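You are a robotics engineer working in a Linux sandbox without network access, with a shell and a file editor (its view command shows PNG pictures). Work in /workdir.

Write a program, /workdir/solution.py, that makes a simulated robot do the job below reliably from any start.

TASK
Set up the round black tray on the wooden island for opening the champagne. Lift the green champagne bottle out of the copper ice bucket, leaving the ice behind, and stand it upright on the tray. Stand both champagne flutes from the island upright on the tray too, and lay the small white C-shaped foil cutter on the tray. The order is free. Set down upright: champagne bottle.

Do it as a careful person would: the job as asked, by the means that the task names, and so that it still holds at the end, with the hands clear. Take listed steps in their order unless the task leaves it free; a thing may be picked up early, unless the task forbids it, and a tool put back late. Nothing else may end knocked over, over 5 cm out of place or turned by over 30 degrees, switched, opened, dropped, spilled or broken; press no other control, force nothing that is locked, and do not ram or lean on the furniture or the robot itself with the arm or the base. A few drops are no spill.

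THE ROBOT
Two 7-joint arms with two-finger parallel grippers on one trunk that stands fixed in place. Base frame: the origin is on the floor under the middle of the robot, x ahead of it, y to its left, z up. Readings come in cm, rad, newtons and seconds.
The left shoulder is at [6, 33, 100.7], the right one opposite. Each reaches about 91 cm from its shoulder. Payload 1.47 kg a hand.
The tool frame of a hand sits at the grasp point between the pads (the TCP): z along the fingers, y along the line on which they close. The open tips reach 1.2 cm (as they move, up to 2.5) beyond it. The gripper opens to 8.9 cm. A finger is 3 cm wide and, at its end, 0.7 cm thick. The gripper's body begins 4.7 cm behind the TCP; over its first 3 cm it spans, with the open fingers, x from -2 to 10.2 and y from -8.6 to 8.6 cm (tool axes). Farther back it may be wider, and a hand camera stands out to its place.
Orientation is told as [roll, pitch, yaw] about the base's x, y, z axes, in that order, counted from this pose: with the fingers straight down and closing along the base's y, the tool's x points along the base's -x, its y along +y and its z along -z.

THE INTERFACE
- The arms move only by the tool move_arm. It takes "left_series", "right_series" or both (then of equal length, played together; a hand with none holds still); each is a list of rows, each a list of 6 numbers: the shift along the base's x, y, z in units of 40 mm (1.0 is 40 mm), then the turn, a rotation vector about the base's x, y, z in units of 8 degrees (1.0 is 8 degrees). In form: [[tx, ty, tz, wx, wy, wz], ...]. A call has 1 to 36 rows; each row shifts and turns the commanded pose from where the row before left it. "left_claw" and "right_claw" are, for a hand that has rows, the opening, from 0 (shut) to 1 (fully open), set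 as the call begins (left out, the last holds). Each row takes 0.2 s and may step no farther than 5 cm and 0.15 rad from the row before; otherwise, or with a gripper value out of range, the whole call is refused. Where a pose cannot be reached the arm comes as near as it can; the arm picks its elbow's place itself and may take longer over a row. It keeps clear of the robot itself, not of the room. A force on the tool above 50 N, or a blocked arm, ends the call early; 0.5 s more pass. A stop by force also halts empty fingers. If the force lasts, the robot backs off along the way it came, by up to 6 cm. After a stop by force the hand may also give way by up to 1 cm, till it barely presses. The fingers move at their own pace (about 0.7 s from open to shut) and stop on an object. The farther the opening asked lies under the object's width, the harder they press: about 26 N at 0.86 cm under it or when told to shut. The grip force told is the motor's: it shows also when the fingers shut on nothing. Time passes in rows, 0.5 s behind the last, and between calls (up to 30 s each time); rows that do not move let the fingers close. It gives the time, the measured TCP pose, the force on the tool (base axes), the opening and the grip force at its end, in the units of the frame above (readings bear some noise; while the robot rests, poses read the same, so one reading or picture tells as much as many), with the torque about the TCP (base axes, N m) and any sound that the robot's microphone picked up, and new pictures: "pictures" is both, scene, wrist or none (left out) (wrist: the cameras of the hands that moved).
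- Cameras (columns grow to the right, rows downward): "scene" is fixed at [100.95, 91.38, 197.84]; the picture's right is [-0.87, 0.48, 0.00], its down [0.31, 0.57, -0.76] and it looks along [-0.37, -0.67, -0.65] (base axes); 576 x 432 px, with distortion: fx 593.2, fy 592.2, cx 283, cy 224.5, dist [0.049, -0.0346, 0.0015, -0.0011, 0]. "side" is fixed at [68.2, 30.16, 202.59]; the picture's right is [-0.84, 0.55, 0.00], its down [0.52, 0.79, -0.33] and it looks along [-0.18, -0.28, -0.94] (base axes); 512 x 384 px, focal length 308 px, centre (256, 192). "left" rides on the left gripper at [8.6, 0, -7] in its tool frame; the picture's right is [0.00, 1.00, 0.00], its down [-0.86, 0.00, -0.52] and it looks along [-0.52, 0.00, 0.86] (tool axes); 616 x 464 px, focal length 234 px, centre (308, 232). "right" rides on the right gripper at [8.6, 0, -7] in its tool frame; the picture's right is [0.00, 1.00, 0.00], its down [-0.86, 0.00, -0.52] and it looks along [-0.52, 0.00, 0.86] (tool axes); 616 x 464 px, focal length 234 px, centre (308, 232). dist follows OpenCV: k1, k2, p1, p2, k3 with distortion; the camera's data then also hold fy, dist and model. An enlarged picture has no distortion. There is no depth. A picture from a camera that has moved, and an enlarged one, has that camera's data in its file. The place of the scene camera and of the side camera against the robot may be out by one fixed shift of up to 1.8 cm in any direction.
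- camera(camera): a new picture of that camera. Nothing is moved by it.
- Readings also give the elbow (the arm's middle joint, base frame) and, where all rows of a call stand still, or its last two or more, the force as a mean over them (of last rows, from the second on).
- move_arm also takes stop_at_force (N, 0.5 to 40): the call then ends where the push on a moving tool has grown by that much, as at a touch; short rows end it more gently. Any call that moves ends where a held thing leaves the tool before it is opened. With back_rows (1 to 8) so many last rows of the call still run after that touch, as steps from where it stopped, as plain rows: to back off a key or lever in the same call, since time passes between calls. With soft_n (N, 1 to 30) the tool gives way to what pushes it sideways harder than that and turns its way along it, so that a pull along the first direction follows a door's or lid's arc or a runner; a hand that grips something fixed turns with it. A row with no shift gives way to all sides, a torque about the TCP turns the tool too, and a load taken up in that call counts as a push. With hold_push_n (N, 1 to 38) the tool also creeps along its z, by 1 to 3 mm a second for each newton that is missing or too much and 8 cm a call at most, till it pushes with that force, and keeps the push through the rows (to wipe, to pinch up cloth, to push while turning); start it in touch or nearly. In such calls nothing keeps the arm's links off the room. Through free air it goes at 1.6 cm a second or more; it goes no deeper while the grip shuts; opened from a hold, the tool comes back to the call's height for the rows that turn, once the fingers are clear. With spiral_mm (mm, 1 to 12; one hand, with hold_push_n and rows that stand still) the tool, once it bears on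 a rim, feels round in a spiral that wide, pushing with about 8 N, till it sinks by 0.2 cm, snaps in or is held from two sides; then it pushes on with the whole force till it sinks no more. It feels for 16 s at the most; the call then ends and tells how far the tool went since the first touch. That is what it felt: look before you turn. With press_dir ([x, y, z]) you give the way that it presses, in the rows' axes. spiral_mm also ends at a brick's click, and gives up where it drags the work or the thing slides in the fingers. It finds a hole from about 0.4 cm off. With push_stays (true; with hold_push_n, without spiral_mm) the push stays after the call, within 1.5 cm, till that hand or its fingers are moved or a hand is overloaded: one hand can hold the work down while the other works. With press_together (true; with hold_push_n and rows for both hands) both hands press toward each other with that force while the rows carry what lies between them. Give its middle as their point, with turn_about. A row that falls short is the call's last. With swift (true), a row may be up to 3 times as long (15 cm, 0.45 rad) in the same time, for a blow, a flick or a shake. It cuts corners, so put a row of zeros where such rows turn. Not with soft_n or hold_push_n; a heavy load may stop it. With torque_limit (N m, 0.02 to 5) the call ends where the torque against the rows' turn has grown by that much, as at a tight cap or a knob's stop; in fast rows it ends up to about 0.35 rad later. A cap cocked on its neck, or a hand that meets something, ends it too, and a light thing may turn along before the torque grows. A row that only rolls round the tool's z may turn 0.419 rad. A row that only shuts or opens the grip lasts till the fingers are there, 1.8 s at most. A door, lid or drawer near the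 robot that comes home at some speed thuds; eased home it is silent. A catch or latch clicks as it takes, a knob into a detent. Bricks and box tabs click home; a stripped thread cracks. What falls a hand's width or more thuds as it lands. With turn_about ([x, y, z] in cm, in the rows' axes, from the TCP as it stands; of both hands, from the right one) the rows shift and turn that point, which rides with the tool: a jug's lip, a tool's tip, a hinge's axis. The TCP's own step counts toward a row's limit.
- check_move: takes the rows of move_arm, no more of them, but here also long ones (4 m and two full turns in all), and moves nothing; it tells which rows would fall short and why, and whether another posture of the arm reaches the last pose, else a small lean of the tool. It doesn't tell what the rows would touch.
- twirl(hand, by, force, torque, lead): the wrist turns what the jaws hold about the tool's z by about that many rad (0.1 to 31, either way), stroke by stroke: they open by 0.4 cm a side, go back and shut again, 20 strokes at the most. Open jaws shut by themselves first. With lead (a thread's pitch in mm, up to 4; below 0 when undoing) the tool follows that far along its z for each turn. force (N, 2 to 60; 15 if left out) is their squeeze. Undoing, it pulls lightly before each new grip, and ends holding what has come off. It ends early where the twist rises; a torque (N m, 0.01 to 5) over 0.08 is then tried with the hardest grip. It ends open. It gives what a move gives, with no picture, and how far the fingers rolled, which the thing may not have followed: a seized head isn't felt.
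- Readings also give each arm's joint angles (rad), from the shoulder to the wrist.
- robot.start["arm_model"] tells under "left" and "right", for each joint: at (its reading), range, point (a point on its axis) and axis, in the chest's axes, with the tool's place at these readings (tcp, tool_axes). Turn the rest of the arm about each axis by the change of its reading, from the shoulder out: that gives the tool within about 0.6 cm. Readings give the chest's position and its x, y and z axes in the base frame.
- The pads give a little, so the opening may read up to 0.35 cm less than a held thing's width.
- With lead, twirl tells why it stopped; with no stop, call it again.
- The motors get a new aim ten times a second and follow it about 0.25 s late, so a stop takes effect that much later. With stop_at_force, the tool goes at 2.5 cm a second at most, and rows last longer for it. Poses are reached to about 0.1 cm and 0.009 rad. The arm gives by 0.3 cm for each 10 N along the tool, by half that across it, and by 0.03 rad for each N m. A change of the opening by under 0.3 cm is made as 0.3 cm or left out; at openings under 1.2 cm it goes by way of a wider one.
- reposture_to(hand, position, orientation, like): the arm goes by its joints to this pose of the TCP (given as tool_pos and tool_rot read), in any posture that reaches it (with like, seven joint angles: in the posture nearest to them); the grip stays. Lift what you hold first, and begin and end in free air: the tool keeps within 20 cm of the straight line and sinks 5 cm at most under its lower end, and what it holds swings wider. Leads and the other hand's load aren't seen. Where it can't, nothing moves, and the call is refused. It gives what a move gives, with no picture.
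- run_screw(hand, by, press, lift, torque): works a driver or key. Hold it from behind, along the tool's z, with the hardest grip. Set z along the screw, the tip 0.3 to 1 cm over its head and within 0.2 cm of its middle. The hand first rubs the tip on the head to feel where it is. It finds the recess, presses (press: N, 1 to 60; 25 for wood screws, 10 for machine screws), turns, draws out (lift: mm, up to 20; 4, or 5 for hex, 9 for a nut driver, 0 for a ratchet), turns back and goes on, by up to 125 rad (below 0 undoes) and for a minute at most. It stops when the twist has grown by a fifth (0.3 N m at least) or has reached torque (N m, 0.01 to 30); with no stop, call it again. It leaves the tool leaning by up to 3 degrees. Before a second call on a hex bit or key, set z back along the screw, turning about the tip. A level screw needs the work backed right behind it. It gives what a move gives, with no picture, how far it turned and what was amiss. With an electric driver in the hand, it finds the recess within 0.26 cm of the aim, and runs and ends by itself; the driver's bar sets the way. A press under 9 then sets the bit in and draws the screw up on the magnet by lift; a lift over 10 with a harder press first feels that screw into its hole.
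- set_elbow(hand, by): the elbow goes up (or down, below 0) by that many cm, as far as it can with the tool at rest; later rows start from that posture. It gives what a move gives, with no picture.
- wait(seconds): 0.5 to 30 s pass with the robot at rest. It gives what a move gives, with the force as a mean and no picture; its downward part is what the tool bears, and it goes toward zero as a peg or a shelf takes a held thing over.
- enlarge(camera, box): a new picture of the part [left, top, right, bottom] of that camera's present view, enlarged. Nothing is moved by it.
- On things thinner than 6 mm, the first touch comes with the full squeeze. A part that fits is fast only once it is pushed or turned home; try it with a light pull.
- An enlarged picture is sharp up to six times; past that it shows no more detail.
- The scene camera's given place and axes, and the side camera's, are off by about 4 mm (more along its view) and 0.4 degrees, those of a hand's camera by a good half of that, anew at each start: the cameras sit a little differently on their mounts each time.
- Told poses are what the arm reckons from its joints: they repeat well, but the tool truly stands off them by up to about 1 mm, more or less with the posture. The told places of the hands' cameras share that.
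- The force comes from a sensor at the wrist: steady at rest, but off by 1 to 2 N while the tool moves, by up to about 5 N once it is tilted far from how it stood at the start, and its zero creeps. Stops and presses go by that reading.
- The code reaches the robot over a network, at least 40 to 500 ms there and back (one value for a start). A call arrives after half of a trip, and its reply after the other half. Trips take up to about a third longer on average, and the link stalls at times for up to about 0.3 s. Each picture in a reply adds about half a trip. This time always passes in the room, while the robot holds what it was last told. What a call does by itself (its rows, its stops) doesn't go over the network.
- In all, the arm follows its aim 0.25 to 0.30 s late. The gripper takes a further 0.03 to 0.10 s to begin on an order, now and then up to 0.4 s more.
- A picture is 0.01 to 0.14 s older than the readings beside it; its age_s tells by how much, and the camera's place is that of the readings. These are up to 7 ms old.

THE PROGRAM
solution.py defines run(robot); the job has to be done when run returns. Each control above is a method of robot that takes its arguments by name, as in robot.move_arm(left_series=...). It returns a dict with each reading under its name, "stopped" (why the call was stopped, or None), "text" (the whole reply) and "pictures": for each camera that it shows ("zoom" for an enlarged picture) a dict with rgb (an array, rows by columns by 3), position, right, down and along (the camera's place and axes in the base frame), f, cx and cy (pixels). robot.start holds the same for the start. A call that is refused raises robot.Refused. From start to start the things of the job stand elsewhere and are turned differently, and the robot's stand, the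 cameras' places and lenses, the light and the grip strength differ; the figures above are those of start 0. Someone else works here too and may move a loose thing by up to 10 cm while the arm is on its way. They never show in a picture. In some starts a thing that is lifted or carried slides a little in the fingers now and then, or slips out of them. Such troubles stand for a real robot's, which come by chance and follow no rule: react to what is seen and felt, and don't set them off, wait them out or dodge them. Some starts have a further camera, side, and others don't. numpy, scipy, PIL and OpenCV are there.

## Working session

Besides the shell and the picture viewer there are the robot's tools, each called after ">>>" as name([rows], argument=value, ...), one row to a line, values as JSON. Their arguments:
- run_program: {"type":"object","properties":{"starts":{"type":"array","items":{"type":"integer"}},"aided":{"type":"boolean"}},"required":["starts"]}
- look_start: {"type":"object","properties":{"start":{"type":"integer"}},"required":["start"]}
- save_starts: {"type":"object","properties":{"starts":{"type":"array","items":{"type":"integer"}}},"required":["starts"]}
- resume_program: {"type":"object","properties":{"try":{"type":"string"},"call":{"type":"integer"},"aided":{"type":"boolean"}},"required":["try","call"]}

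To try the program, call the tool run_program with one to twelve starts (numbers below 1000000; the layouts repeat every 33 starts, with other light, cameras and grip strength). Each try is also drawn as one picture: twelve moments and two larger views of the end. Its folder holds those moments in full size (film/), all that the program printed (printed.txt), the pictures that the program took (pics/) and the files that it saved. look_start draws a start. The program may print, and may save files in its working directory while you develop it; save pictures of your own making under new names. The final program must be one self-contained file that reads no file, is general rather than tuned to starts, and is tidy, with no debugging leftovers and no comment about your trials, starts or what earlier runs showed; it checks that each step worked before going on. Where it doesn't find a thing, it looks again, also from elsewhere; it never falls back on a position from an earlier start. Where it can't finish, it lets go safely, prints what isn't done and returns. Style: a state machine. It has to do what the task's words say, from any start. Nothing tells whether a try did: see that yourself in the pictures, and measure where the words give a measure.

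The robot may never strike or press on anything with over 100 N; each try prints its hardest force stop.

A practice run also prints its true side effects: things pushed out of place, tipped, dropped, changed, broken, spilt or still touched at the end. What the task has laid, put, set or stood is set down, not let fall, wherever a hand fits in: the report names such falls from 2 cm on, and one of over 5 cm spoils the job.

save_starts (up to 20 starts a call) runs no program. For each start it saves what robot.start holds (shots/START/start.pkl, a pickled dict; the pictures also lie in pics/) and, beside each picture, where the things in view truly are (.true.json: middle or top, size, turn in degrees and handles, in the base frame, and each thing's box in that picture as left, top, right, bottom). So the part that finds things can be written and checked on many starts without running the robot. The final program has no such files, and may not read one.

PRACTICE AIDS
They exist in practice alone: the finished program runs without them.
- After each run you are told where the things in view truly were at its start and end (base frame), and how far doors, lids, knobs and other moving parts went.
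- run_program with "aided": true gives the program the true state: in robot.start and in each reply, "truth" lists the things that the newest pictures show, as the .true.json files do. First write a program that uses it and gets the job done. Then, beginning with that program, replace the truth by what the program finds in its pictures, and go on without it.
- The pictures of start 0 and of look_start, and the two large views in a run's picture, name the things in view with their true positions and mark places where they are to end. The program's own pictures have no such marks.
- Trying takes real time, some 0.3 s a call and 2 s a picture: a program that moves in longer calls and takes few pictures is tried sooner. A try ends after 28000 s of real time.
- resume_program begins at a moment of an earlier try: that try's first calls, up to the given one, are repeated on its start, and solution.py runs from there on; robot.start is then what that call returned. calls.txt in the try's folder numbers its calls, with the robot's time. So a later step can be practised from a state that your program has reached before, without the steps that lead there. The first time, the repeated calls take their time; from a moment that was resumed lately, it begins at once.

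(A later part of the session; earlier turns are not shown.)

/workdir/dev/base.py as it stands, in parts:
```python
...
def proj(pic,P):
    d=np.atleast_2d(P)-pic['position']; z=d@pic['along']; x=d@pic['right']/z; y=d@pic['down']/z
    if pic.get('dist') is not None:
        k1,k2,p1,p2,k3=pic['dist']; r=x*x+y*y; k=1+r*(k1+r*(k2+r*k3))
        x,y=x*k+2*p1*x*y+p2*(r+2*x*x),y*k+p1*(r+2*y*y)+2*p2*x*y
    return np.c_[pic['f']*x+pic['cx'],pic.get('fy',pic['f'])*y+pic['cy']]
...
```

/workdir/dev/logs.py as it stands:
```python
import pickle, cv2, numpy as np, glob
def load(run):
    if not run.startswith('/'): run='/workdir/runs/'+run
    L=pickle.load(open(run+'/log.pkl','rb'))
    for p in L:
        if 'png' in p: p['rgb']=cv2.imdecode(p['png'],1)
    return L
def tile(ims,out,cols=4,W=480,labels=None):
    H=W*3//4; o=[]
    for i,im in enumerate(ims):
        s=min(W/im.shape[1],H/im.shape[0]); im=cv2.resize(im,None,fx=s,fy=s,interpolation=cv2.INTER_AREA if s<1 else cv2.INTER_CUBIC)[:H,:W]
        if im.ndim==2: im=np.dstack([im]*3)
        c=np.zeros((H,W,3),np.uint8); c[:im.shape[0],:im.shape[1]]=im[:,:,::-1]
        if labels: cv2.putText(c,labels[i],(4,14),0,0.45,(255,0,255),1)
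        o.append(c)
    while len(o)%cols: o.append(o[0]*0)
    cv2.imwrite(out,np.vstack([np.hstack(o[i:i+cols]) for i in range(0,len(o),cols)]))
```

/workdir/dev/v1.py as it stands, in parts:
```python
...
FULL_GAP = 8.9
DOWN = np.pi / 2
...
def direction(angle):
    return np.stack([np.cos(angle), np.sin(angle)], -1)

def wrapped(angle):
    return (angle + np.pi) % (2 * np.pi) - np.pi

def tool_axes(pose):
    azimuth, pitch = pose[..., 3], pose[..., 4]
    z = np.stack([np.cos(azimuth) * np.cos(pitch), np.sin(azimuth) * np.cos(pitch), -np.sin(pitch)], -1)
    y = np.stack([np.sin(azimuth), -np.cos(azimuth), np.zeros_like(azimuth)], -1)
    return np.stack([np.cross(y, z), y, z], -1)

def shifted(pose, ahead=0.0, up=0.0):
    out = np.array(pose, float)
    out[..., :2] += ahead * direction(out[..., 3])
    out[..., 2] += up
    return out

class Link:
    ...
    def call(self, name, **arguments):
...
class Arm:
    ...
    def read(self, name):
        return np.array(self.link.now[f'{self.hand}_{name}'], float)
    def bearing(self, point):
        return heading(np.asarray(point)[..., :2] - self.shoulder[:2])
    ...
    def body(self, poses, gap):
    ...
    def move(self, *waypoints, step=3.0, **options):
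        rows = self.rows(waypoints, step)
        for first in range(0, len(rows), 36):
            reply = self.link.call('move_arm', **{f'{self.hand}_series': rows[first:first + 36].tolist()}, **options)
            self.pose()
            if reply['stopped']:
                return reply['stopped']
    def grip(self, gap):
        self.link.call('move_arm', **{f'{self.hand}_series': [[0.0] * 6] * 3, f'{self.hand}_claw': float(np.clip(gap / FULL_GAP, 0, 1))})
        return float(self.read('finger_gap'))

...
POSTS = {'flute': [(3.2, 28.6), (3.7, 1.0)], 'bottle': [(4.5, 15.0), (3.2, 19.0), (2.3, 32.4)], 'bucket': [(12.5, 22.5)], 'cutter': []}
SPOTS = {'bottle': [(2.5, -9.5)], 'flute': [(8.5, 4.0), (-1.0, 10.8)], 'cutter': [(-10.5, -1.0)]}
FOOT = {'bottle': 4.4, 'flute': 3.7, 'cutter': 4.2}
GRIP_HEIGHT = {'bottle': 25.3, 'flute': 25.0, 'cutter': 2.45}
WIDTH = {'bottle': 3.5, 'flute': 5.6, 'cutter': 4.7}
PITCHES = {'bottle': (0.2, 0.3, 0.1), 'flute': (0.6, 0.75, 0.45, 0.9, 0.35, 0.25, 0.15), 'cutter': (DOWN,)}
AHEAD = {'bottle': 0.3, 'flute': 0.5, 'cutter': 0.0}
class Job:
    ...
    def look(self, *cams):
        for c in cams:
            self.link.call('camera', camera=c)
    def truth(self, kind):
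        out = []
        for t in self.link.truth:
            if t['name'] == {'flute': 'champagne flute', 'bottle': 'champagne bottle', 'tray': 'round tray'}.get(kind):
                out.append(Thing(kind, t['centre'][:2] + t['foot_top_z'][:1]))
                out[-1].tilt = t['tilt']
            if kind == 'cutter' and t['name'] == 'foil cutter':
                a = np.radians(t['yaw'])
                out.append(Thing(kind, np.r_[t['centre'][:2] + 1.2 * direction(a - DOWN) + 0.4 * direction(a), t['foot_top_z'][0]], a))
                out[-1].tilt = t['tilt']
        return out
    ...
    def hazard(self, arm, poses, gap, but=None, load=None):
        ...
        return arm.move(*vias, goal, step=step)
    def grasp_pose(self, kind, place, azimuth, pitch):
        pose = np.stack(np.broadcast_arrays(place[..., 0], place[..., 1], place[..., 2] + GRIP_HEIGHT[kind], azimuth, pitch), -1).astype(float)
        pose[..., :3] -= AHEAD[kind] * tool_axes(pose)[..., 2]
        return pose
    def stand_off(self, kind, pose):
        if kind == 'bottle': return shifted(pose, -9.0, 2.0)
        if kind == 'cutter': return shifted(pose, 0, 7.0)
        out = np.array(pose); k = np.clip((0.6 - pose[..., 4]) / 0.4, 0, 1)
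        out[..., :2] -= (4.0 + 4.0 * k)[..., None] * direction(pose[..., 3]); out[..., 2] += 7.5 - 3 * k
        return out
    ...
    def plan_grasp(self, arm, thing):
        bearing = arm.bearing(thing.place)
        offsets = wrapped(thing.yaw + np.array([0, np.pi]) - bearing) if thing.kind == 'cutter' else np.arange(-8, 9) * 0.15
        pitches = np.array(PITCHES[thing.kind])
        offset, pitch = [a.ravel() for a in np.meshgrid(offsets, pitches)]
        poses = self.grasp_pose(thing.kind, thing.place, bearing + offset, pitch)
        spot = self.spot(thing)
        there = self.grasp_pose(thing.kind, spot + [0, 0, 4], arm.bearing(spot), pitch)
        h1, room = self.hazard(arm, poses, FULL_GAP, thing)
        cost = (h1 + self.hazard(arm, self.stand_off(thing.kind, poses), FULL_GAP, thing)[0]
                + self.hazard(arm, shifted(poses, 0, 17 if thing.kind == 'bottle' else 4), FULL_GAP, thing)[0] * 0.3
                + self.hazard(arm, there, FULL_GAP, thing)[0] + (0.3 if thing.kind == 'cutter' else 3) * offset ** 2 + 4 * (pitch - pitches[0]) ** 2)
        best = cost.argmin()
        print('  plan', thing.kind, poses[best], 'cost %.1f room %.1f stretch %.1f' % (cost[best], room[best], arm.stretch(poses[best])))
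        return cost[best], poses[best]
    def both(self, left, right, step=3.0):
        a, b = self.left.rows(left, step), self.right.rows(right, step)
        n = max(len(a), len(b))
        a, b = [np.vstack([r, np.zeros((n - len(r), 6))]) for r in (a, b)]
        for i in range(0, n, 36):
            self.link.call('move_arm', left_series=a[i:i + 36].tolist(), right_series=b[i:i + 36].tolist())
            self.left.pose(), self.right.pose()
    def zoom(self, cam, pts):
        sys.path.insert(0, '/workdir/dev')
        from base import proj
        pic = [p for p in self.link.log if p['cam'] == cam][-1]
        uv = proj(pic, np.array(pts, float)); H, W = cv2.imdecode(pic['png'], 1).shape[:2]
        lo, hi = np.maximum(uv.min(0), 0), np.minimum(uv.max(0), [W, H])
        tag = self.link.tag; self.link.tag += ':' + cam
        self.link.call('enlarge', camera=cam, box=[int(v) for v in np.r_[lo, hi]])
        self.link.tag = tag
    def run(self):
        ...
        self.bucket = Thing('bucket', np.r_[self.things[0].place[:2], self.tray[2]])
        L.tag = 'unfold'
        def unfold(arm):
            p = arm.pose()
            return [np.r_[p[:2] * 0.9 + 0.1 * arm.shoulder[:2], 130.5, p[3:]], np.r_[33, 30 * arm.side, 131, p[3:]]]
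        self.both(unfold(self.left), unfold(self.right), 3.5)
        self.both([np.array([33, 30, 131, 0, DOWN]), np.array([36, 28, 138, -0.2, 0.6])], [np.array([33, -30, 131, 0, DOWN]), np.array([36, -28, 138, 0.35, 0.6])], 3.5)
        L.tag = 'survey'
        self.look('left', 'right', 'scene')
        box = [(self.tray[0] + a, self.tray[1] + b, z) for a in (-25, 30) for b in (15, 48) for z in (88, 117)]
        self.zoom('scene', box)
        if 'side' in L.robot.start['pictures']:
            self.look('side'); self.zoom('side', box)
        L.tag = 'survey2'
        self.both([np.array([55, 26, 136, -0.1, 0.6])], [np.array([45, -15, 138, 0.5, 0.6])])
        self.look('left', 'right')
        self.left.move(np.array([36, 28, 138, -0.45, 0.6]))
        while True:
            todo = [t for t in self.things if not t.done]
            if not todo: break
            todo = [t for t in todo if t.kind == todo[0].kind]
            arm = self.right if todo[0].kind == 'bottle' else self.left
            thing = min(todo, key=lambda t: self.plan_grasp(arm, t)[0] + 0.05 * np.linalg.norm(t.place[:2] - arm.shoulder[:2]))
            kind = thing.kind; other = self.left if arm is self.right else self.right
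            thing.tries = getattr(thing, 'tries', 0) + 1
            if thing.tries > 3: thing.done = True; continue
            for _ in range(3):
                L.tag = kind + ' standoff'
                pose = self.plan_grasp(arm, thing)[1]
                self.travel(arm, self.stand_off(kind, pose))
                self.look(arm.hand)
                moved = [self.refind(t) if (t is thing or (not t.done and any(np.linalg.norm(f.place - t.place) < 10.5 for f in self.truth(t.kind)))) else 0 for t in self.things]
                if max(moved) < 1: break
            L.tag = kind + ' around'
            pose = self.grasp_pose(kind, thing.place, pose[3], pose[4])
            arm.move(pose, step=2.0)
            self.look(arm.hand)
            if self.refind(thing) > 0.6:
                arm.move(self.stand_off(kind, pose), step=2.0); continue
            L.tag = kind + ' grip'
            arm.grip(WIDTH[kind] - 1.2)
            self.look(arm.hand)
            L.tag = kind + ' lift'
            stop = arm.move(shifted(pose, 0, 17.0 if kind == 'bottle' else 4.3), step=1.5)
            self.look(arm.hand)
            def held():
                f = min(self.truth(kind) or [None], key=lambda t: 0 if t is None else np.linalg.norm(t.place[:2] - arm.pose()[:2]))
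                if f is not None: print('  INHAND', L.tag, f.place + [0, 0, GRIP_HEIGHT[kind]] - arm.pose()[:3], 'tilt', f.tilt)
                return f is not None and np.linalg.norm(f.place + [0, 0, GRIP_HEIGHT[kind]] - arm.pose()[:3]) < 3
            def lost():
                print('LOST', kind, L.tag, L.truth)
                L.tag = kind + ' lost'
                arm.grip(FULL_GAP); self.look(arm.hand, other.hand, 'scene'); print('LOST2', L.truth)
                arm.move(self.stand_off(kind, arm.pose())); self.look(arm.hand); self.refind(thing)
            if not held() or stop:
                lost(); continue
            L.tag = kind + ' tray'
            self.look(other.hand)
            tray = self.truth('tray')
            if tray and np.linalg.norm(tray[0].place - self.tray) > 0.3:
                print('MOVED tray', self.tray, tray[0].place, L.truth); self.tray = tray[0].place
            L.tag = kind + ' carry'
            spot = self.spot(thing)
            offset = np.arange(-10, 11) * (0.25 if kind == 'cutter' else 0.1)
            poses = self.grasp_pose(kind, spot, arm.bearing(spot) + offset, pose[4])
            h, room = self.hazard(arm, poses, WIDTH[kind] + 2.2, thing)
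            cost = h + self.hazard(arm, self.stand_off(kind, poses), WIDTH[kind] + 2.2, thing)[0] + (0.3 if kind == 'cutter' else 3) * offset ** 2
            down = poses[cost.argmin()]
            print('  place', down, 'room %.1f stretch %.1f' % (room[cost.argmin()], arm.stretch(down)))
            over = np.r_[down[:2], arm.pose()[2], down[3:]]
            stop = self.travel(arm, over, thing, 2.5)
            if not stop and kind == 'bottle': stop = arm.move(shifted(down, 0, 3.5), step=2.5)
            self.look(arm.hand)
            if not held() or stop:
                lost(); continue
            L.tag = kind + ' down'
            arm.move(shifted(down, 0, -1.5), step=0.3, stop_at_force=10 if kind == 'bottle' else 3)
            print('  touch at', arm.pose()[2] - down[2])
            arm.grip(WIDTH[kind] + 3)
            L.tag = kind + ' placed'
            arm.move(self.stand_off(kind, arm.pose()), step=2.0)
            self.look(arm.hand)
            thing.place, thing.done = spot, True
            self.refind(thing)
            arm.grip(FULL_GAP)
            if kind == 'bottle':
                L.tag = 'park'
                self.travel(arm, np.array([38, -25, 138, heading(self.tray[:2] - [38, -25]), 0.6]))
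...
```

```bash
cd /workdir; mkdir -p /tmp/v; python3 -c "
import sys; sys.path.insert(0,'dev')
from logs import *
L=load('007_start23')
for i,p in enumerate(L): print(i,p['cam'],p['tag'],p['rgb'].shape)
tile([p['rgb'] for p in L[:20]],'/tmp/v/a.png',4,480,[f\"{i} {p['cam']} {p['tag']}\" for i,p in enumerate(L[:20])])
"; cut -c1-220 runs/007_start23/printed.txt | head -60
```

```text
0 scene start (432, 576, 3)
1 right start (464, 616, 3)
2 left start (464, 616, 3)
3 side start (384, 512, 3)
4 left survey (464, 616, 3)
5 right survey (464, 616, 3)
6 scene survey (432, 576, 3)
7 zoom survey:scene (435, 576, 3)
8 side survey (384, 512, 3)
9 zoom survey:side (384, 512, 3)
10 left survey2 (464, 616, 3)
11 right survey2 (464, 616, 3)
12 right bottle standoff (464, 616, 3)
13 right bottle around (464, 616, 3)
14 right bottle grip (464, 616, 3)
15 right bottle lift (464, 616, 3)
16 left bottle tray (464, 616, 3)
17 right bottle carry (464, 616, 3)
18 right bottle placed (464, 616, 3)
19 left flute standoff (464, 616, 3)
20 left flute around (464, 616, 3)
21 left flute grip (464, 616, 3)
22 left flute lift (464, 616, 3)
23 right flute tray (464, 616, 3)
24 left flute carry (464, 616, 3)
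25 left flute placed (464, 616, 3)
26 left flute standoff (464, 616, 3)
27 left flute around (464, 616, 3)
28 left flute grip (464, 616, 3)
29 left flute lift (464, 616, 3)
30 right flute tray (464, 616, 3)
31 left flute carry (464, 616, 3)
32 left flute placed (464, 616, 3)
33 left cutter standoff (464, 616, 3)
34 left cutter around (464, 616, 3)
35 left cutter grip (464, 616, 3)
36 left cutter lift (464, 616, 3)
37 left cutter lost (464, 616, 3)
38 right cutter lost (464, 616, 3)
39 scene cutter lost (432, 576, 3)
40 left cutter lost (464, 616, 3)
41 left cutter standoff (464, 616, 3)
42 left cutter around (464, 616, 3)
43 left cutter grip (464, 616, 3)
44 left cutter lift (464, 616, 3)
45 right cutter tray (464, 616, 3)
46 left cutter carry (464, 616, 3)
47 left cutter lost (464, 616, 3)
48 right cutter lost (464, 616, 3)
49 scene cutter lost (432, 576, 3)
50 left cutter lost (464, 616, 3)
51 left cutter standoff (464, 616, 3)
52 left cutter around (464, 616, 3)
53 left cutter grip (464, 616, 3)
54 left cutter lift (464, 616, 3)
55 left cutter lost (464, 616, 3)
56 right cutter lost (464, 616, 3)
57 scene cutter lost (432, 576, 3)
58 left cutter lost (464, 616, 3)
59 left final (464, 616, 3)
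60 right final (464, 616, 3)
61 scene final (432, 576, 3)
  [unfold] t=2.5 l p=[32.96, 30.0, 131.04] F=[-0.1, 0.0, 0.0] T=[0.0, -0.01, 0.0] gap=8.87 g=0.0 q=[ 0.66 -0.36 -0.32  1.3  -0.14  2.18 -2.85] 
  [unfold] t=2.5 r p=[32.97, -30.1, 130.98] F=[0.0, 0.1, -0.1] T=[-0.02, 0.0, 0.0] gap=8.87 g=0.0 q=[ 1.22 -0.47 -0.57  1.29 -0.31  2.23 -2.64] 
  [unfold] t=9.6 l p=[36.0, 27.98, 137.98] F=[-0.3, 0.0, 0.3] T=[-0.01, -0.04, -0.08] gap=8.87 g=0.2 q=[ 0.1  -0.94  0.    2.    0.09  1.1  -0.09] 
  [unfold] t=9.6 r p=[35.93, -28.0, 137.97] F=[0.2, -0.6, 0.4] T=[-0.01, 0.01, 0.11] gap=8.87 g=0.1 q=[ 0.57 -0.96 -0.17  1.98 -0.2   1.14  0.04] 
  [survey2] t=13.0 l p=[55.01, 25.99, 136.04] F=[-0.1, 0.1, 0.4] T=[-0.02, -0.01, -0.1] gap=8.87 g=0.1 q=[ 0.02 -0.43  0.09  1.8   0.03  0.8   0.01] 
  [survey2] t=13.0 r p=[45.0, -14.98, 137.96] F=[0.0, -0.8, 0.7] T=[-0.01, 0.02, 0.12] gap=8.87 g=0.1 q=[ 0.68 -0.61 -0.16  1.87 -0.12  0.9   0.03] 
  [survey2] t=15.7 l p=[35.96, 28.06, 137.96] F=[0.1, 0.2, 0.4] T=[-0.01, -0.01, -0.11] gap=8.87 g=0.1 q=[ 0.24 -0.91 -0.12  1.97  0.19  1.16 -0.32] 
  plan bottle [ 36.82 -48.95 122.39  -0.18   0.3 ] cost 1.1 room 7.8 stretch 24.9
  plan bottle [ 36.82 -48.95 122.39  -0.18   0.3 ] cost 1.1 room 7.8 stretch 24.9
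  travel room 4.7 hazard 0.1 [ 31.38 -35.63 124.39  -0.04   0.49  29.02 -39.05 124.39  -0.03   0.56] [ 27.96 -47.38 124.39  -0.18   0.3 ]
  [bottle standoff] t=19.7 r p=[27.99, -47.39, 124.37] F=[0.4, -0.4, 0.5] T=[-0.01, 0.05, 0.1] gap=8.87 g=0.0 q=[ 0.13 -1.72 -0.4   2.71 -0.61  0.85  0.13] 
  [bottle around] t=21.9 r p=[36.85, -48.89, 122.42] F=[0.4, -0.7, 0.5] T=[0.0, 0.05, 0.15] gap=8.87 g=0.2 q=[ 0.13 -1.37 -0.55  2.73 -0.76  0.46  0.23] 
  [bottle grip] t=23.9 r p=[36.88, -48.96, 122.42] F=[0.0, -0.5, 0.6] T=[-0.01, 0.07, 0.14] gap=3.56 g=19.8 q=[ 0.15 -1.38 -0.56  2.73 -0.79  0.47  0.24] 
  [bottle lift] t=28.4 r p=[36.72, -48.97, 139.36] F=[1.1, -0.8, -12.1] T=[0.01, 0.13, 0.14] gap=3.41 g=19.8 q=[ 0.33 -1.12 -0.38  2.17 -0.59  0.78  0.2 ] 
  INHAND bottle lift [ 0.38  0.07 -1.06] tilt 1
  place [ 43.77 -18.42 113.79  -0.24   0.3 ] room 13.2 stretch 26.4
  travel room 3.5 hazard 0.5 [ 40.   -30.7  139.36  -0.19   0.3   42.89 -22.75 139.36  -0.21   0.3 ] [ 43.77 -18.42 139.36  -0.24   0.3 ]
  [bottle carry] t=33.2 r p=[43.81, -18.37, 139.35] F=[0.8, -1.0, -12.5] T=[-0.01, 0.07, 0.15] gap=3.41 g=19.9 q=[ 0.04 -0.73  0.38  1.99 -0.59  0.84  0.86] 
  [bottle carry] t=36.0 r p=[43.74, -18.64, 117.3] F=[0.3, -0.6, -12.5] T=[-0.02, 0.1, 0.13] gap=3.41 g=20.3 q=[-0.07 -0.98  0.51  2.66 -0.74  0.41  1.26] 
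  INHAND bottle carry [ 0.26  0.14 -1.1 ] tilt 1
  [bottle down] t=39.5 r p=[43.71, -18.41, 114.79] F=[1.5, 0.1, -6.6] T=[0.09, -0.01, 0.14] gap=3.41 g=20.3 q=[-0.11 -1.    0.56  2.71 -0.78  0.35  1.35] ["stopped in row 14 (right hand): the force on the tool changed by
  touch at 1.0013439380015967
  [bottle down] t=41.6 r p=[43.73, -18.41, 114.64] F=[0.8, -2.0, -6.9] T=[-0.23, 0.01, 0.12] gap=6.39 g=0.1 q=[-0.12 -1.    0.57  2.71 -0.78  0.35  1.35] 
  [bottle placed] t=44.5 r p=[35.09, -16.31, 116.55] F=[1.2, 0.4, 1.1] T=[0.01, 0.03, 0.14] gap=6.48 g=0.2 q=[ 0.21 -1.21  0.58  2.73 -0.59  0.71  1.24] 
MOVED bottle placed bottle [ 44.05 -18.49  88.4 ] [ 39.  -14.8  88.2] tilt 6
  [bottle placed] t=46.0 r p=[35.1, -16.34, 116.52] F=[0.6, -0.9, 0.5] T=[0.0, 0.06, 0.15] gap=8.87 g=0.2 q=[ 0.21 -1.21  0.58  2.73 -0.59  0.71  1.24] 
  travel room -0.2 hazard 42.5 [ 27.14  -9.21 126.5   -0.11   0.32  31.16 -21.54 135.23   0.56   0.88] [ 38.   -25.   138.     0.94   0.6 ]
  [park] t=51.4 r p=[37.97, -25.03, 138.02] F=[0.2, -0.4, 0.6] T=[-0.06, -0.01, 0.05] gap=8.87 g=0.0 q=[ 1.13 -0.97 -0.47  1.84 -0.16  1.24 -0.32] 
  plan flute [ 32.38  17.98 113.34  -0.52   0.75] cost 0.2 room 25.4 stretch 25.0
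  plan flute [ 74.85  14.49 113.34  -0.26   0.75] cost 0.2 room 4.4 stretch 53.7
  plan flute [ 32.38  17.98 113.34  -0.52   0.75] cost 0.2 room 25.4 stretch 25.0
  travel room 3.2 hazard 0.6 [ 32.32  25.24 131.36  -0.49   0.65  30.72  22.93 129.39  -0.45   0.73] [ 28.91  19.96 120.84  -0.52   0.75]
  [flute standoff] t=53.9 l p=[28.89, 19.9, 120.82] F=[0.1, 0.1, 0.4] T=[0.01, 0.0, -0.09] gap=8.87 g=0.1 q=[ 0.25 -1.3   0.08  2.53  0.26  1.11 -0.23] 
  [flute around] t=56.1 l p=[32.4, 18.06, 113.35] F=[0.0, 0.1, 0.3] T=[0.0, -0.03, -0.08] gap=8.87 g=0.1 q=[ 0.27 -1.28  0.14  2.76  0.32  0.86 -0.25] 
  [flute grip] t=57.9 l p=[32.4, 18.06, 113.33] F=[-0.2, 0.2, 0.2] T=[0.03, -0.07, -0.07] gap=5.67 g=19.7 q=[ 0.27 -1.29  0.14  2.76  0.32  0.86 -0.25] 
  [flute lift] t=59.6 l p=[32.45, 17.98, 117.6] F=[0.2, 0.0, -1.5] T=[0.0, -0.03, -0.07] gap=5.67 g=19.5 q=[ 0.26 -1.22  0.12  2.62  0.3   0.93 -0.24] 
  INHAND flute lift [ 0.25 -0.38 -0.4 ] tilt 1
  place [ 57.57 -12.94 113.74  -0.73   0.75] room 6.3 stretch 51.9
  travel room 5.3 hazard 0.0 [ 40.82   7.67 117.6   -0.59   0.75  49.19  -2.63 117.6   -0.66   0.75] [ 57.57 -12.94 117.6   -0.73   0.75]
  [flute carry] t=64.4 l p=[57.6, -12.96, 117.58] F=[0.3, 0.1, -1.3] T=[0.01, -0.01, -0.07] gap=5.67 g=19.9 q=[ 0.21  0.23  0.58  1.59 -0.24  0.55  0.15] 
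  INHAND flute carry [ 0.2  -0.24 -0.28] tilt 0
  [flute down] t=68.7 l p=[57.52, -13.04, 113.73] F=[0.5, -0.1, 0.5] T=[0.01, -0.06, -0.08] gap=5.67 g=20.1 q=[ 0.22  0.23  0.56  1.69 -0.27  0.44  0.18] ["stopped in row 17 (left hand): the force on the tool changed by 
  touch at -0.010819380011668045
  [flute down] t=70.3 l p=[57.52, -13.03, 113.73] F=[0.3, 0.0, 0.5] T=[0.03, 0.01, -0.07] gap=8.65 g=0.0 q=[ 0.22  0.23  0.56  1.69 -0.27  0.44  0.18] 
  [flute placed] t=72.3 l p=[54.5, -10.31, 121.23] F=[0.2, 0.2, 0.3] T=[-0.01, -0.02, -0.08] gap=8.65 g=0.1 q=[ 0.14  0.06  0.61  1.66 -0.06  0.61  0.03] 
  [flute placed] t=73.7 l p=[54.5, -10.29, 121.23] F=[0.1, 0.1, 0.3] T=[0.01, -0.03, -0.07] gap=8.87 g=0.0 q=[ 0.14  0.06  0.61  1.66 -0.06  0.61  0.03] 
  plan flute [ 74.8   14.51 113.28  -0.26   0.6 ] cost 0.2 room 19.5 stretch 50.8
  plan flute [ 74.8   14.51 113.28  -0.26   0.6 ] cost 0.2 room 19.5 stretch 50.8
  travel room 3.2 hazard 0.6 [ 56.94   0.59 127.57  -0.74   0.63  58.75   3.97 127.89  -0.63   0.69] [ 70.94  15.55 120.78  -0.26   0.6 ]
  [flute standoff] t=77.3 l p=[70.92, 15.57, 120.8] F=[0.0, 0.2, 0.4] T=[-0.01, 0.0, -0.1] gap=8.87 g=0.1 q=[-0.08  0.08  0.35  1.75 -0.09  0.35  0.06] 
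  [flute around] t=79.5 l p=[74.88, 14.53, 113.29] F=[0.1, 0.2, 0.5] T=[-0.02, 0.01, -0.12] gap=8.87 g=0.2 q=[-0.01  0.26  0.29  1.74 -0.23  0.2   0.18] 
  [flute grip] t=81.3 l p=[74.86, 14.54, 113.3] F=[0.0, -0.1, 0.4] T=[0.02, -0.01, -0.09] gap=5.67 g=19.9 q=[-0.01  0.26  0.29  1.74 -0.24  0.2   0.18] 
  [flute lift] t=83.1 l p=[74.72, 14.48, 117.62] F=[0.3, 0.0, -1.2] T=[0.0, 0.02, -0.1] gap=5.67 g=19.8 q=[-0.04  0.23  0.33  1.66 -0.18  0.29  0.12] 
  INHAND flute lift [ 0.48 -0.18 -0.32] tilt 1
  place [ 55.62  -1.39 113.68  -0.71   0.6 ] room 4.7 stretch 41.4
  travel room 5.2 hazard 0.0 [ 68.35   9.19 117.62  -0.41   0.6   61.98   3.9  117.62  -0.56   0.6 ] [ 55.62  -1.39 117.62  -0.71   0.6 ]
  [flute carry] t=86.5 l p=[55.62, -1.44, 117.58] F=[0.3, 0.2, -1.2] T=[0.01, 0.0, -0.1] gap=5.67 g=19.6 q=[ 0.07 -0.16  0.53  2.05  0.5   0.3  -0.49] 
  INHAND flute carry [ 0.28 -0.26 -0.28] tilt 0
  [flute down] t=90.6 l p=[55.72, -1.46, 113.69] F=[0.6, -0.1, 0.5] T=[0.01, -0.04, -0.08] gap=5.67 g=19.6 q=[ 0.13 -0.12  0.5   2.13  0.63  0.18 -0.62] ["stopped in row 17 (left hand): the force on the tool changed by a
  touch at 0.007678763302479297
```

View /tmp/v/a.png

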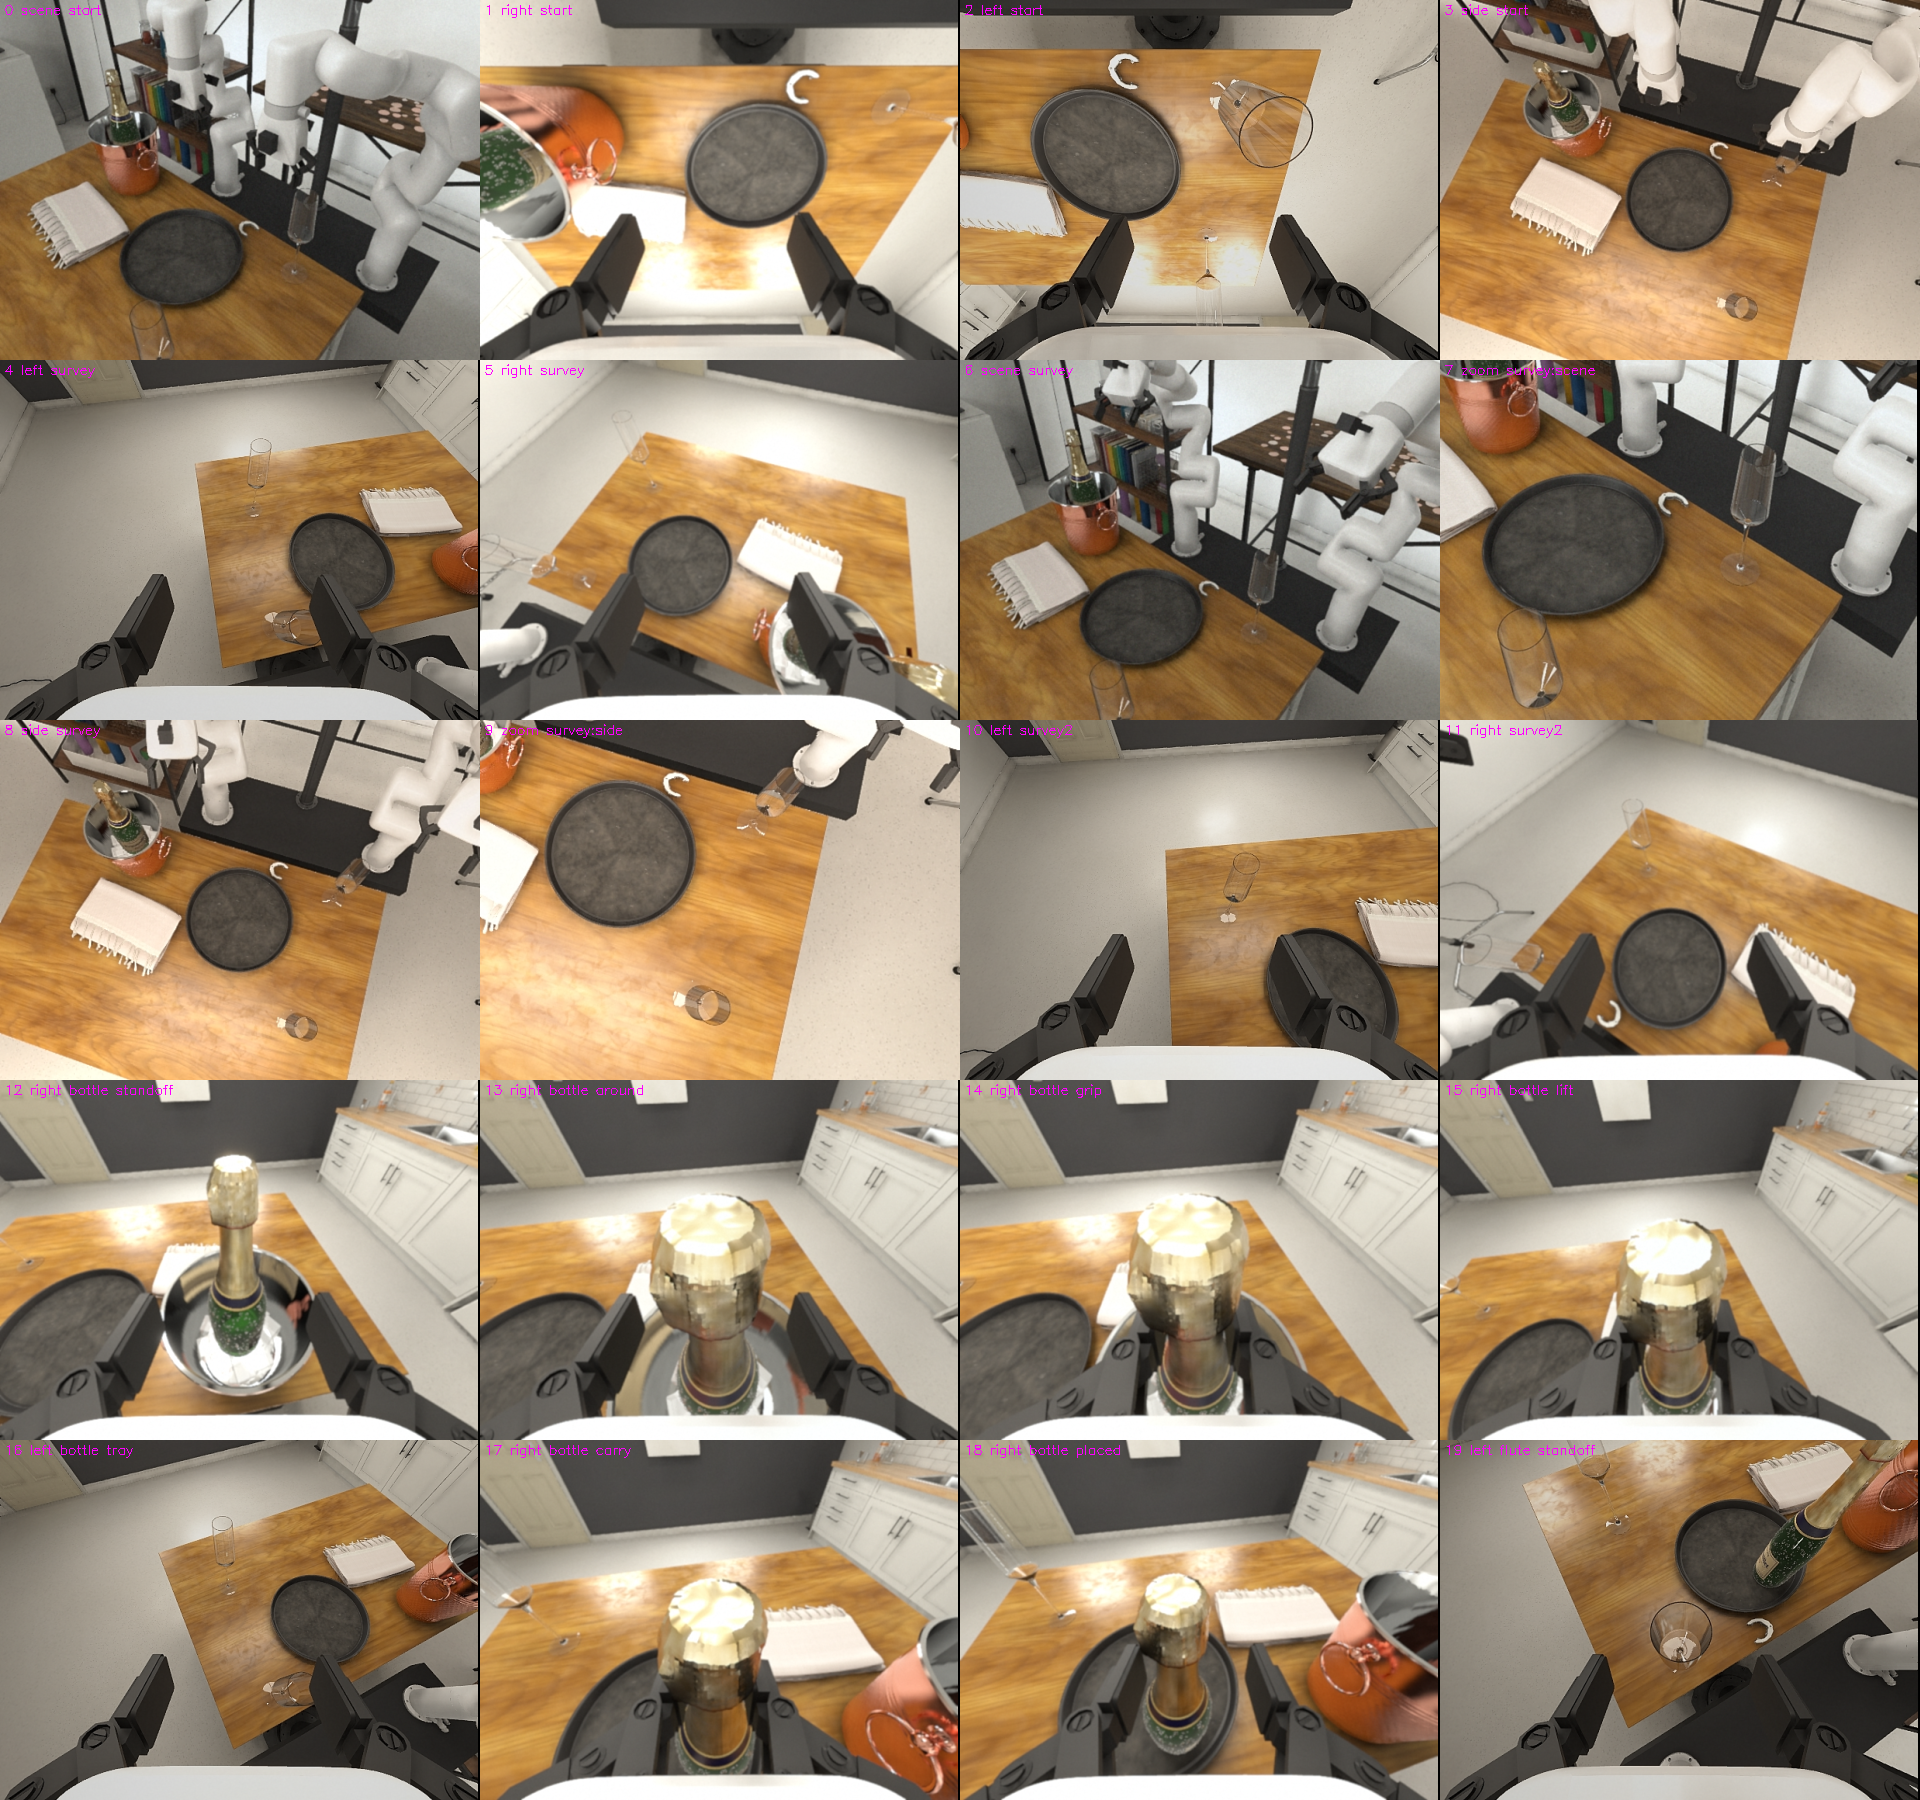

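```bash
cd /workdir; cat > /tmp/cut.py <<'E'
import sys; sys.path.insert(0,'/workdir/dev')
from logs import *; from base import *
ims=[];lab=[]
for run in ['007_start12','007_start23','006_start0']:
    L=load(run)
    for i,p in enumerate(L):
        if 'cutter' in p['tag'] and p['cam']=='left' and ('standoff' in p['tag'] or 'above' in p['tag'] or 'placed' in p['tag']):
            t=[t for t in p['truth'] if t['name']=='foil cutter']
            if not t: continue
            t=t[0]; a=np.radians(t['yaw']); c=np.array(t['centre'])
            g=np.arange(-6,6,0.025); U,V=np.meshgrid(g,-g)
            P=np.stack([c[0]+U*np.cos(a)-V*np.sin(a),c[1]+U*np.sin(a)+V*np.cos(a),0*U+t['foot_top_z'][1]],-1).reshape(-1,3)
            uv=proj(p,P).reshape(len(g),len(g),2).astype(np.float32)
            im=cv2.remap(p['rgb'],uv[...,0],uv[...,1],cv2.INTER_CUBIC)
            for k in range(0,480,40):
                im[k,:]=(im[k,:]*0.5+np.array([0,0,127])); im[:,k]=(im[:,k]*0.5+np.array([0,0,127]))
            cv2.circle(im,(240,240),3,(255,0,0),-1)
            ims.append(im); lab.append(f"{run} {i} {p['tag']}")
            print(run,i,t['centre'],t['yaw'],[x['centre'] for x in p['truth'] if 'jaw' in x['name']],p['position'])
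print([p['tag'] for p in L])
tile(ims[:6],'/tmp/v/a.png',3,640,lab[:6])
E
python3 /tmp/cut.py
```

```text
007_start12 33 [47.5, 8.7, 88.6] 72.0 [[50.2, 7.4, 88.6]] [ 46.2    0.54 104.47]
007_start12 39 [59.5, -1.7, 89.0] 162.0 [[60.8, 1.0, 89.0]] [ 67.82  -3.01 104.84]
007_start23 33 [27.4, -2.4, 88.6] 79.0 [[30.3, -3.4, 88.6]] [ 27.05 -10.81 104.45]
007_start23 41 [26.6, -2.3, 88.6] 88.0 [[29.5, -2.8, 88.6]] [ 27.59 -10.7  104.38]
007_start23 51 [30.2, 7.1, 88.6] 76.0 [[33.0, 6.0, 88.6]] [ 29.49  -1.27 104.42]
['', '', '', '', '', '', '', '', '', '', '', '', '', '', '', '', '', '', '', '', '', '', '', '', '', '', '', '', '', '', '', '', '', '', '', '', '', '', '', '', '', '']
```

View /tmp/v/a.png

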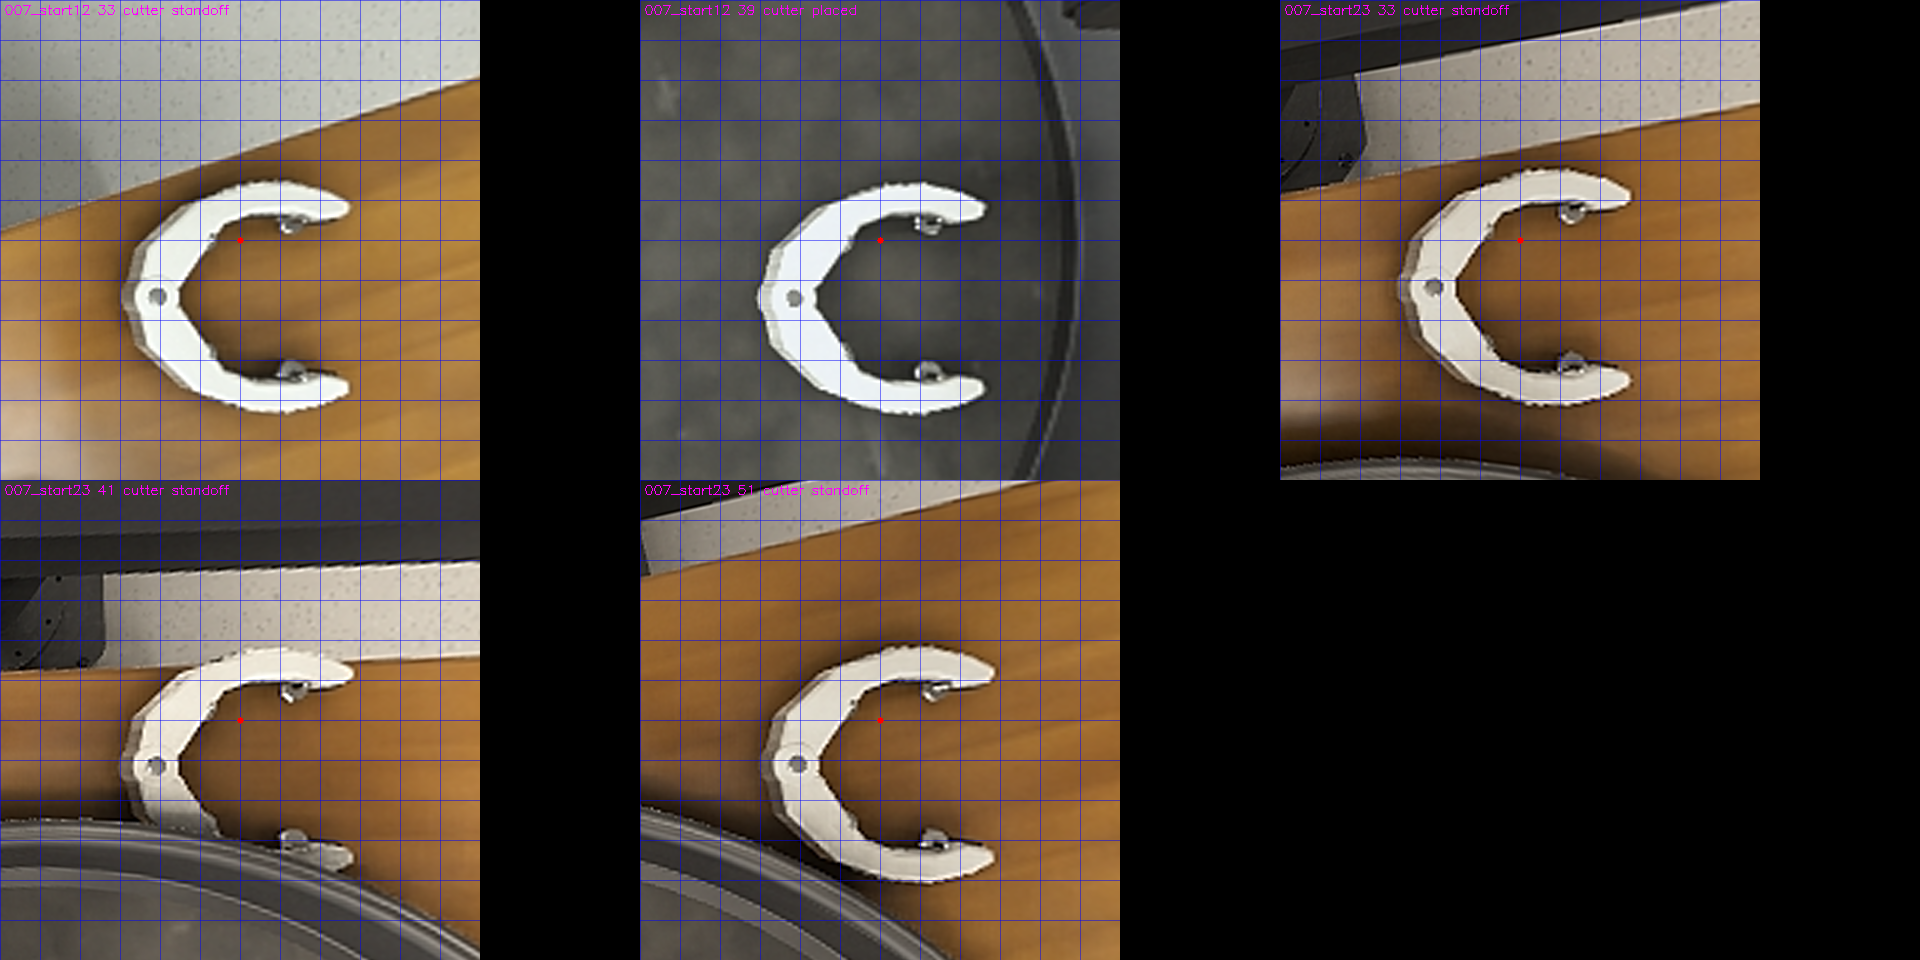

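```bash
cd /workdir; python3 - <<'E'
s=open('dev/v1.py').read()
def rep(a,b,n=1):
    global s
    assert s.count(a)>=1,a
    s=s.replace(a,b)
rep("SPOTS = {'bottle': [(2.5, -9.5)], 'flute': [(8.5, 4.0), (-1.0, 10.8)], 'cutter': [(-10.5, -1.0)]}","SPOTS = {'bottle': [(2.5, -9.5)], 'flute': [(8.5, 4.0), (-2.5, 9.7)], 'cutter': [(-10.0, -2.0)]}")
rep("GRIP_HEIGHT = {'bottle': 25.3, 'flute': 25.0, 'cutter': 2.45}","GRIP_HEIGHT = {'bottle': 25.3, 'flute': 25.0, 'cutter': 2.7}\nOPEN = {'bottle': FULL_GAP, 'flute': FULL_GAP, 'cutter': 3.2}")
rep("WIDTH = {'bottle': 3.5, 'flute': 5.6, 'cutter': 4.7}","WIDTH = {'bottle': 3.5, 'flute': 5.6, 'cutter': 1.3}")
rep("'bottle': (0.2, 0.3, 0.1)","'bottle': (0.12, 0.2)")
rep("np.r_[t['centre'][:2] + 1.2 * direction(a - DOWN) + 0.4 * direction(a), t['foot_top_z'][0]]","np.r_[t['centre'][:2] + 1.3 * direction(a - DOWN) + 0.5 * direction(a), t['foot_top_z'][0]]")
# cutter grasp geometry
rep("""    def grasp_pose(self, kind, place, azimuth, pitch):
        pose = np.stack(np.broadcast_arrays(place[..., 0], place[..., 1], place[..., 2] + GRIP_HEIGHT[kind], azimuth, pitch), -1).astype(float)
        pose[..., :3] -= AHEAD[kind] * tool_axes(pose)[..., 2]
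        return pose""","""    def grasp_pose(self, kind, place, azimuth, pitch, hold=(0.0, 0.0)):
        pose = np.stack(np.broadcast_arrays(place[..., 0], place[..., 1], place[..., 2] + GRIP_HEIGHT[kind], azimuth, pitch), -1).astype(float)
        pose[..., :3] -= AHEAD[kind] * tool_axes(pose)[..., 2]
        hold = np.asarray(hold)
        pose[..., :2] += hold[..., :1] * direction(pose[..., 3]) + hold[..., 1:] * direction(pose[..., 3] + DOWN)
        return pose""")
rep("""        offsets = wrapped(thing.yaw + np.array([0, np.pi]) - bearing) if thing.kind == 'cutter' else np.arange(-8, 9) * 0.15
        pitches = np.array(PITCHES[thing.kind])
        offset, pitch = [a.ravel() for a in np.meshgrid(offsets, pitches)]
        poses = self.grasp_pose(thing.kind, thing.place, bearing + offset, pitch)
""","""        pitches = np.array(PITCHES[thing.kind])
        if thing.kind == 'cutter':
            offset, pitch = wrapped(thing.yaw + np.array([0, 0, np.pi, np.pi]) - bearing), np.full(4, DOWN)
            holds = np.array([(0.6, 2.2), (0.6, -2.2), (-0.6, 2.2), (-0.6, -2.2)])
        else:
            offset, pitch = [a.ravel() for a in np.meshgrid(np.arange(-8, 9) * 0.15, pitches)]
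            holds = np.zeros((len(offset), 2))
        poses = self.grasp_pose(thing.kind, thing.place, bearing + offset, pitch, holds)
        gap = OPEN[thing.kind]
""")
rep("h1, room = self.hazard(arm, poses, FULL_GAP, thing)","h1, room = self.hazard(arm, poses, gap, thing)\n        if thing.kind == 'cutter':\n            h1 = h1 + 0.5 * np.maximum(23.5 - np.linalg.norm(poses[:, :2] - self.tray[:2], axis=1), 0) ** 2 * (np.linalg.norm(thing.place[:2] - self.tray[:2]) > 17)")
rep("self.stand_off(thing.kind, poses), FULL_GAP, thing)","self.stand_off(thing.kind, poses), gap, thing)")
rep("else 4), FULL_GAP, thing)","else 4), gap, thing)")
rep("self.hazard(arm, there, FULL_GAP, thing)","self.hazard(arm, there, gap, thing)")
rep("return cost[best], poses[best]","return cost[best], poses[best], holds[best]")
rep("""            todo = [t for t in todo if t.kind == todo[0].kind]
""","""            if todo[0].kind == 'bottle': todo = todo[:1]
""")
rep("+ 0.05 * np.linalg.norm(t.place[:2] - arm.shoulder[:2]))","+ (0 if t.kind == 'cutter' else 0.05 * np.linalg.norm(t.place[:2] - arm.shoulder[:2])))")
rep("""                pose = self.plan_grasp(arm, thing)[1]
""","""                _, pose, hold = self.plan_grasp(arm, thing)
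                self.elbow(arm)
""")
rep("""            pose = self.grasp_pose(kind, thing.place, pose[3], pose[4])
            arm.move(pose, step=2.0)
""","""            pose = self.grasp_pose(kind, thing.place, pose[3], pose[4], hold)
            if abs(arm.read('finger_gap') - OPEN[kind]) > 0.3: arm.grip(OPEN[kind])
            if kind == 'cutter':
                arm.move(shifted(pose, 0, 2.5), step=2.0)
                self.look(arm.hand)
                arm.move(shifted(pose, 0, -1.0), step=0.3, stop_at_force=4)
                print('  table touch at', arm.pose()[2] - pose[2])
                arm.move(shifted(arm.pose(), 0, 0.25))
            else:
                arm.move(pose, step=2.0)
""")
rep("arm.grip(WIDTH[kind] - 1.2)","empty = arm.read('ft_force')[2]\n            arm.grip(max(WIDTH[kind] - 1.2, 0))")
rep("< 3\n            def lost","< 3.5 and f.place[2] > self.tray[2] + 1\n            def lost")
rep("arm.grip(FULL_GAP); self.look(arm.hand, other.hand, 'scene')","arm.grip(OPEN[kind]); self.look(arm.hand, other.hand, 'scene')")
rep("poses = self.grasp_pose(kind, spot, arm.bearing(spot) + offset, pose[4])","poses = self.grasp_pose(kind, spot, arm.bearing(spot) + offset, pose[4], hold)")
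rep("WIDTH[kind] + 2.2","OPEN[kind]")
rep("""            arm.grip(WIDTH[kind] + 3)
""","""            for _ in range(8):
                if arm.read('ft_force')[2] > empty - 1.0: break
                arm.move(shifted(arm.pose(), 0, -0.2))
            self.look(arm.hand)
            arm.grip(OPEN[kind])
""")
rep("""            arm.grip(FULL_GAP)
            if kind == 'bottle':""","""            if kind == 'cutter': arm.grip(FULL_GAP)
            if kind == 'bottle':""")
rep("""    def zoom(self""","""    def elbow(self, arm):
        model = arm.body(arm.pose(), 5.0)[0][-2:].mean(0)
        off = arm.read('elbow') - model
        print('  elbow off', off)
        if np.linalg.norm(off) > 9 and off[2] < -1:
            self.link.call('set_elbow', hand=arm.hand, by=float(-off[2] + 2))
            print('  elbow now', arm.read('elbow') - model, arm.read('joint angles'), self.link.now['stopped'])
    def zoom(self""")
rep("""            self.zoom('scene', box)""" if False else """        self.zoom('scene', box)
""","")
rep("self.look('side'); self.zoom('side', box)","self.look('side')")
rep("""        L.tag = 'survey2'
        self.both([np.array([55, 26, 136, -0.1, 0.6])], [np.array([45, -15, 138, 0.5, 0.6])])
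        self.look('left', 'right')
        self.left.move(np.array([36, 28, 138, -0.45, 0.6]))
""","""        L.tag = 'survey2'
        self.both([np.array([45, 28, 135, -0.3, 0.85])], [np.array([36, -20, 139, -0.5, 0.7])])
        self.look('left', 'right')
""")
rep("""            self.look(other.hand)
            tray""","""            self.look(other.hand, 'scene')
            tray""")
rep("self.look('left', 'right', 'scene')\n\ndef run","self.look('left', 'right', 'scene', *(['side'] if 'side' in L.robot.start['pictures'] else []))\n\ndef run")
open('dev/v2.py','w').write(s)
E
cp dev/v2.py solution.py; python3 -c "import solution"; df -h /workdir | tail -1; du -sh runs/007_start23
```

```text
/dev/vda        252G  1.8G   80G   3% /
51M	runs/007_start23
```

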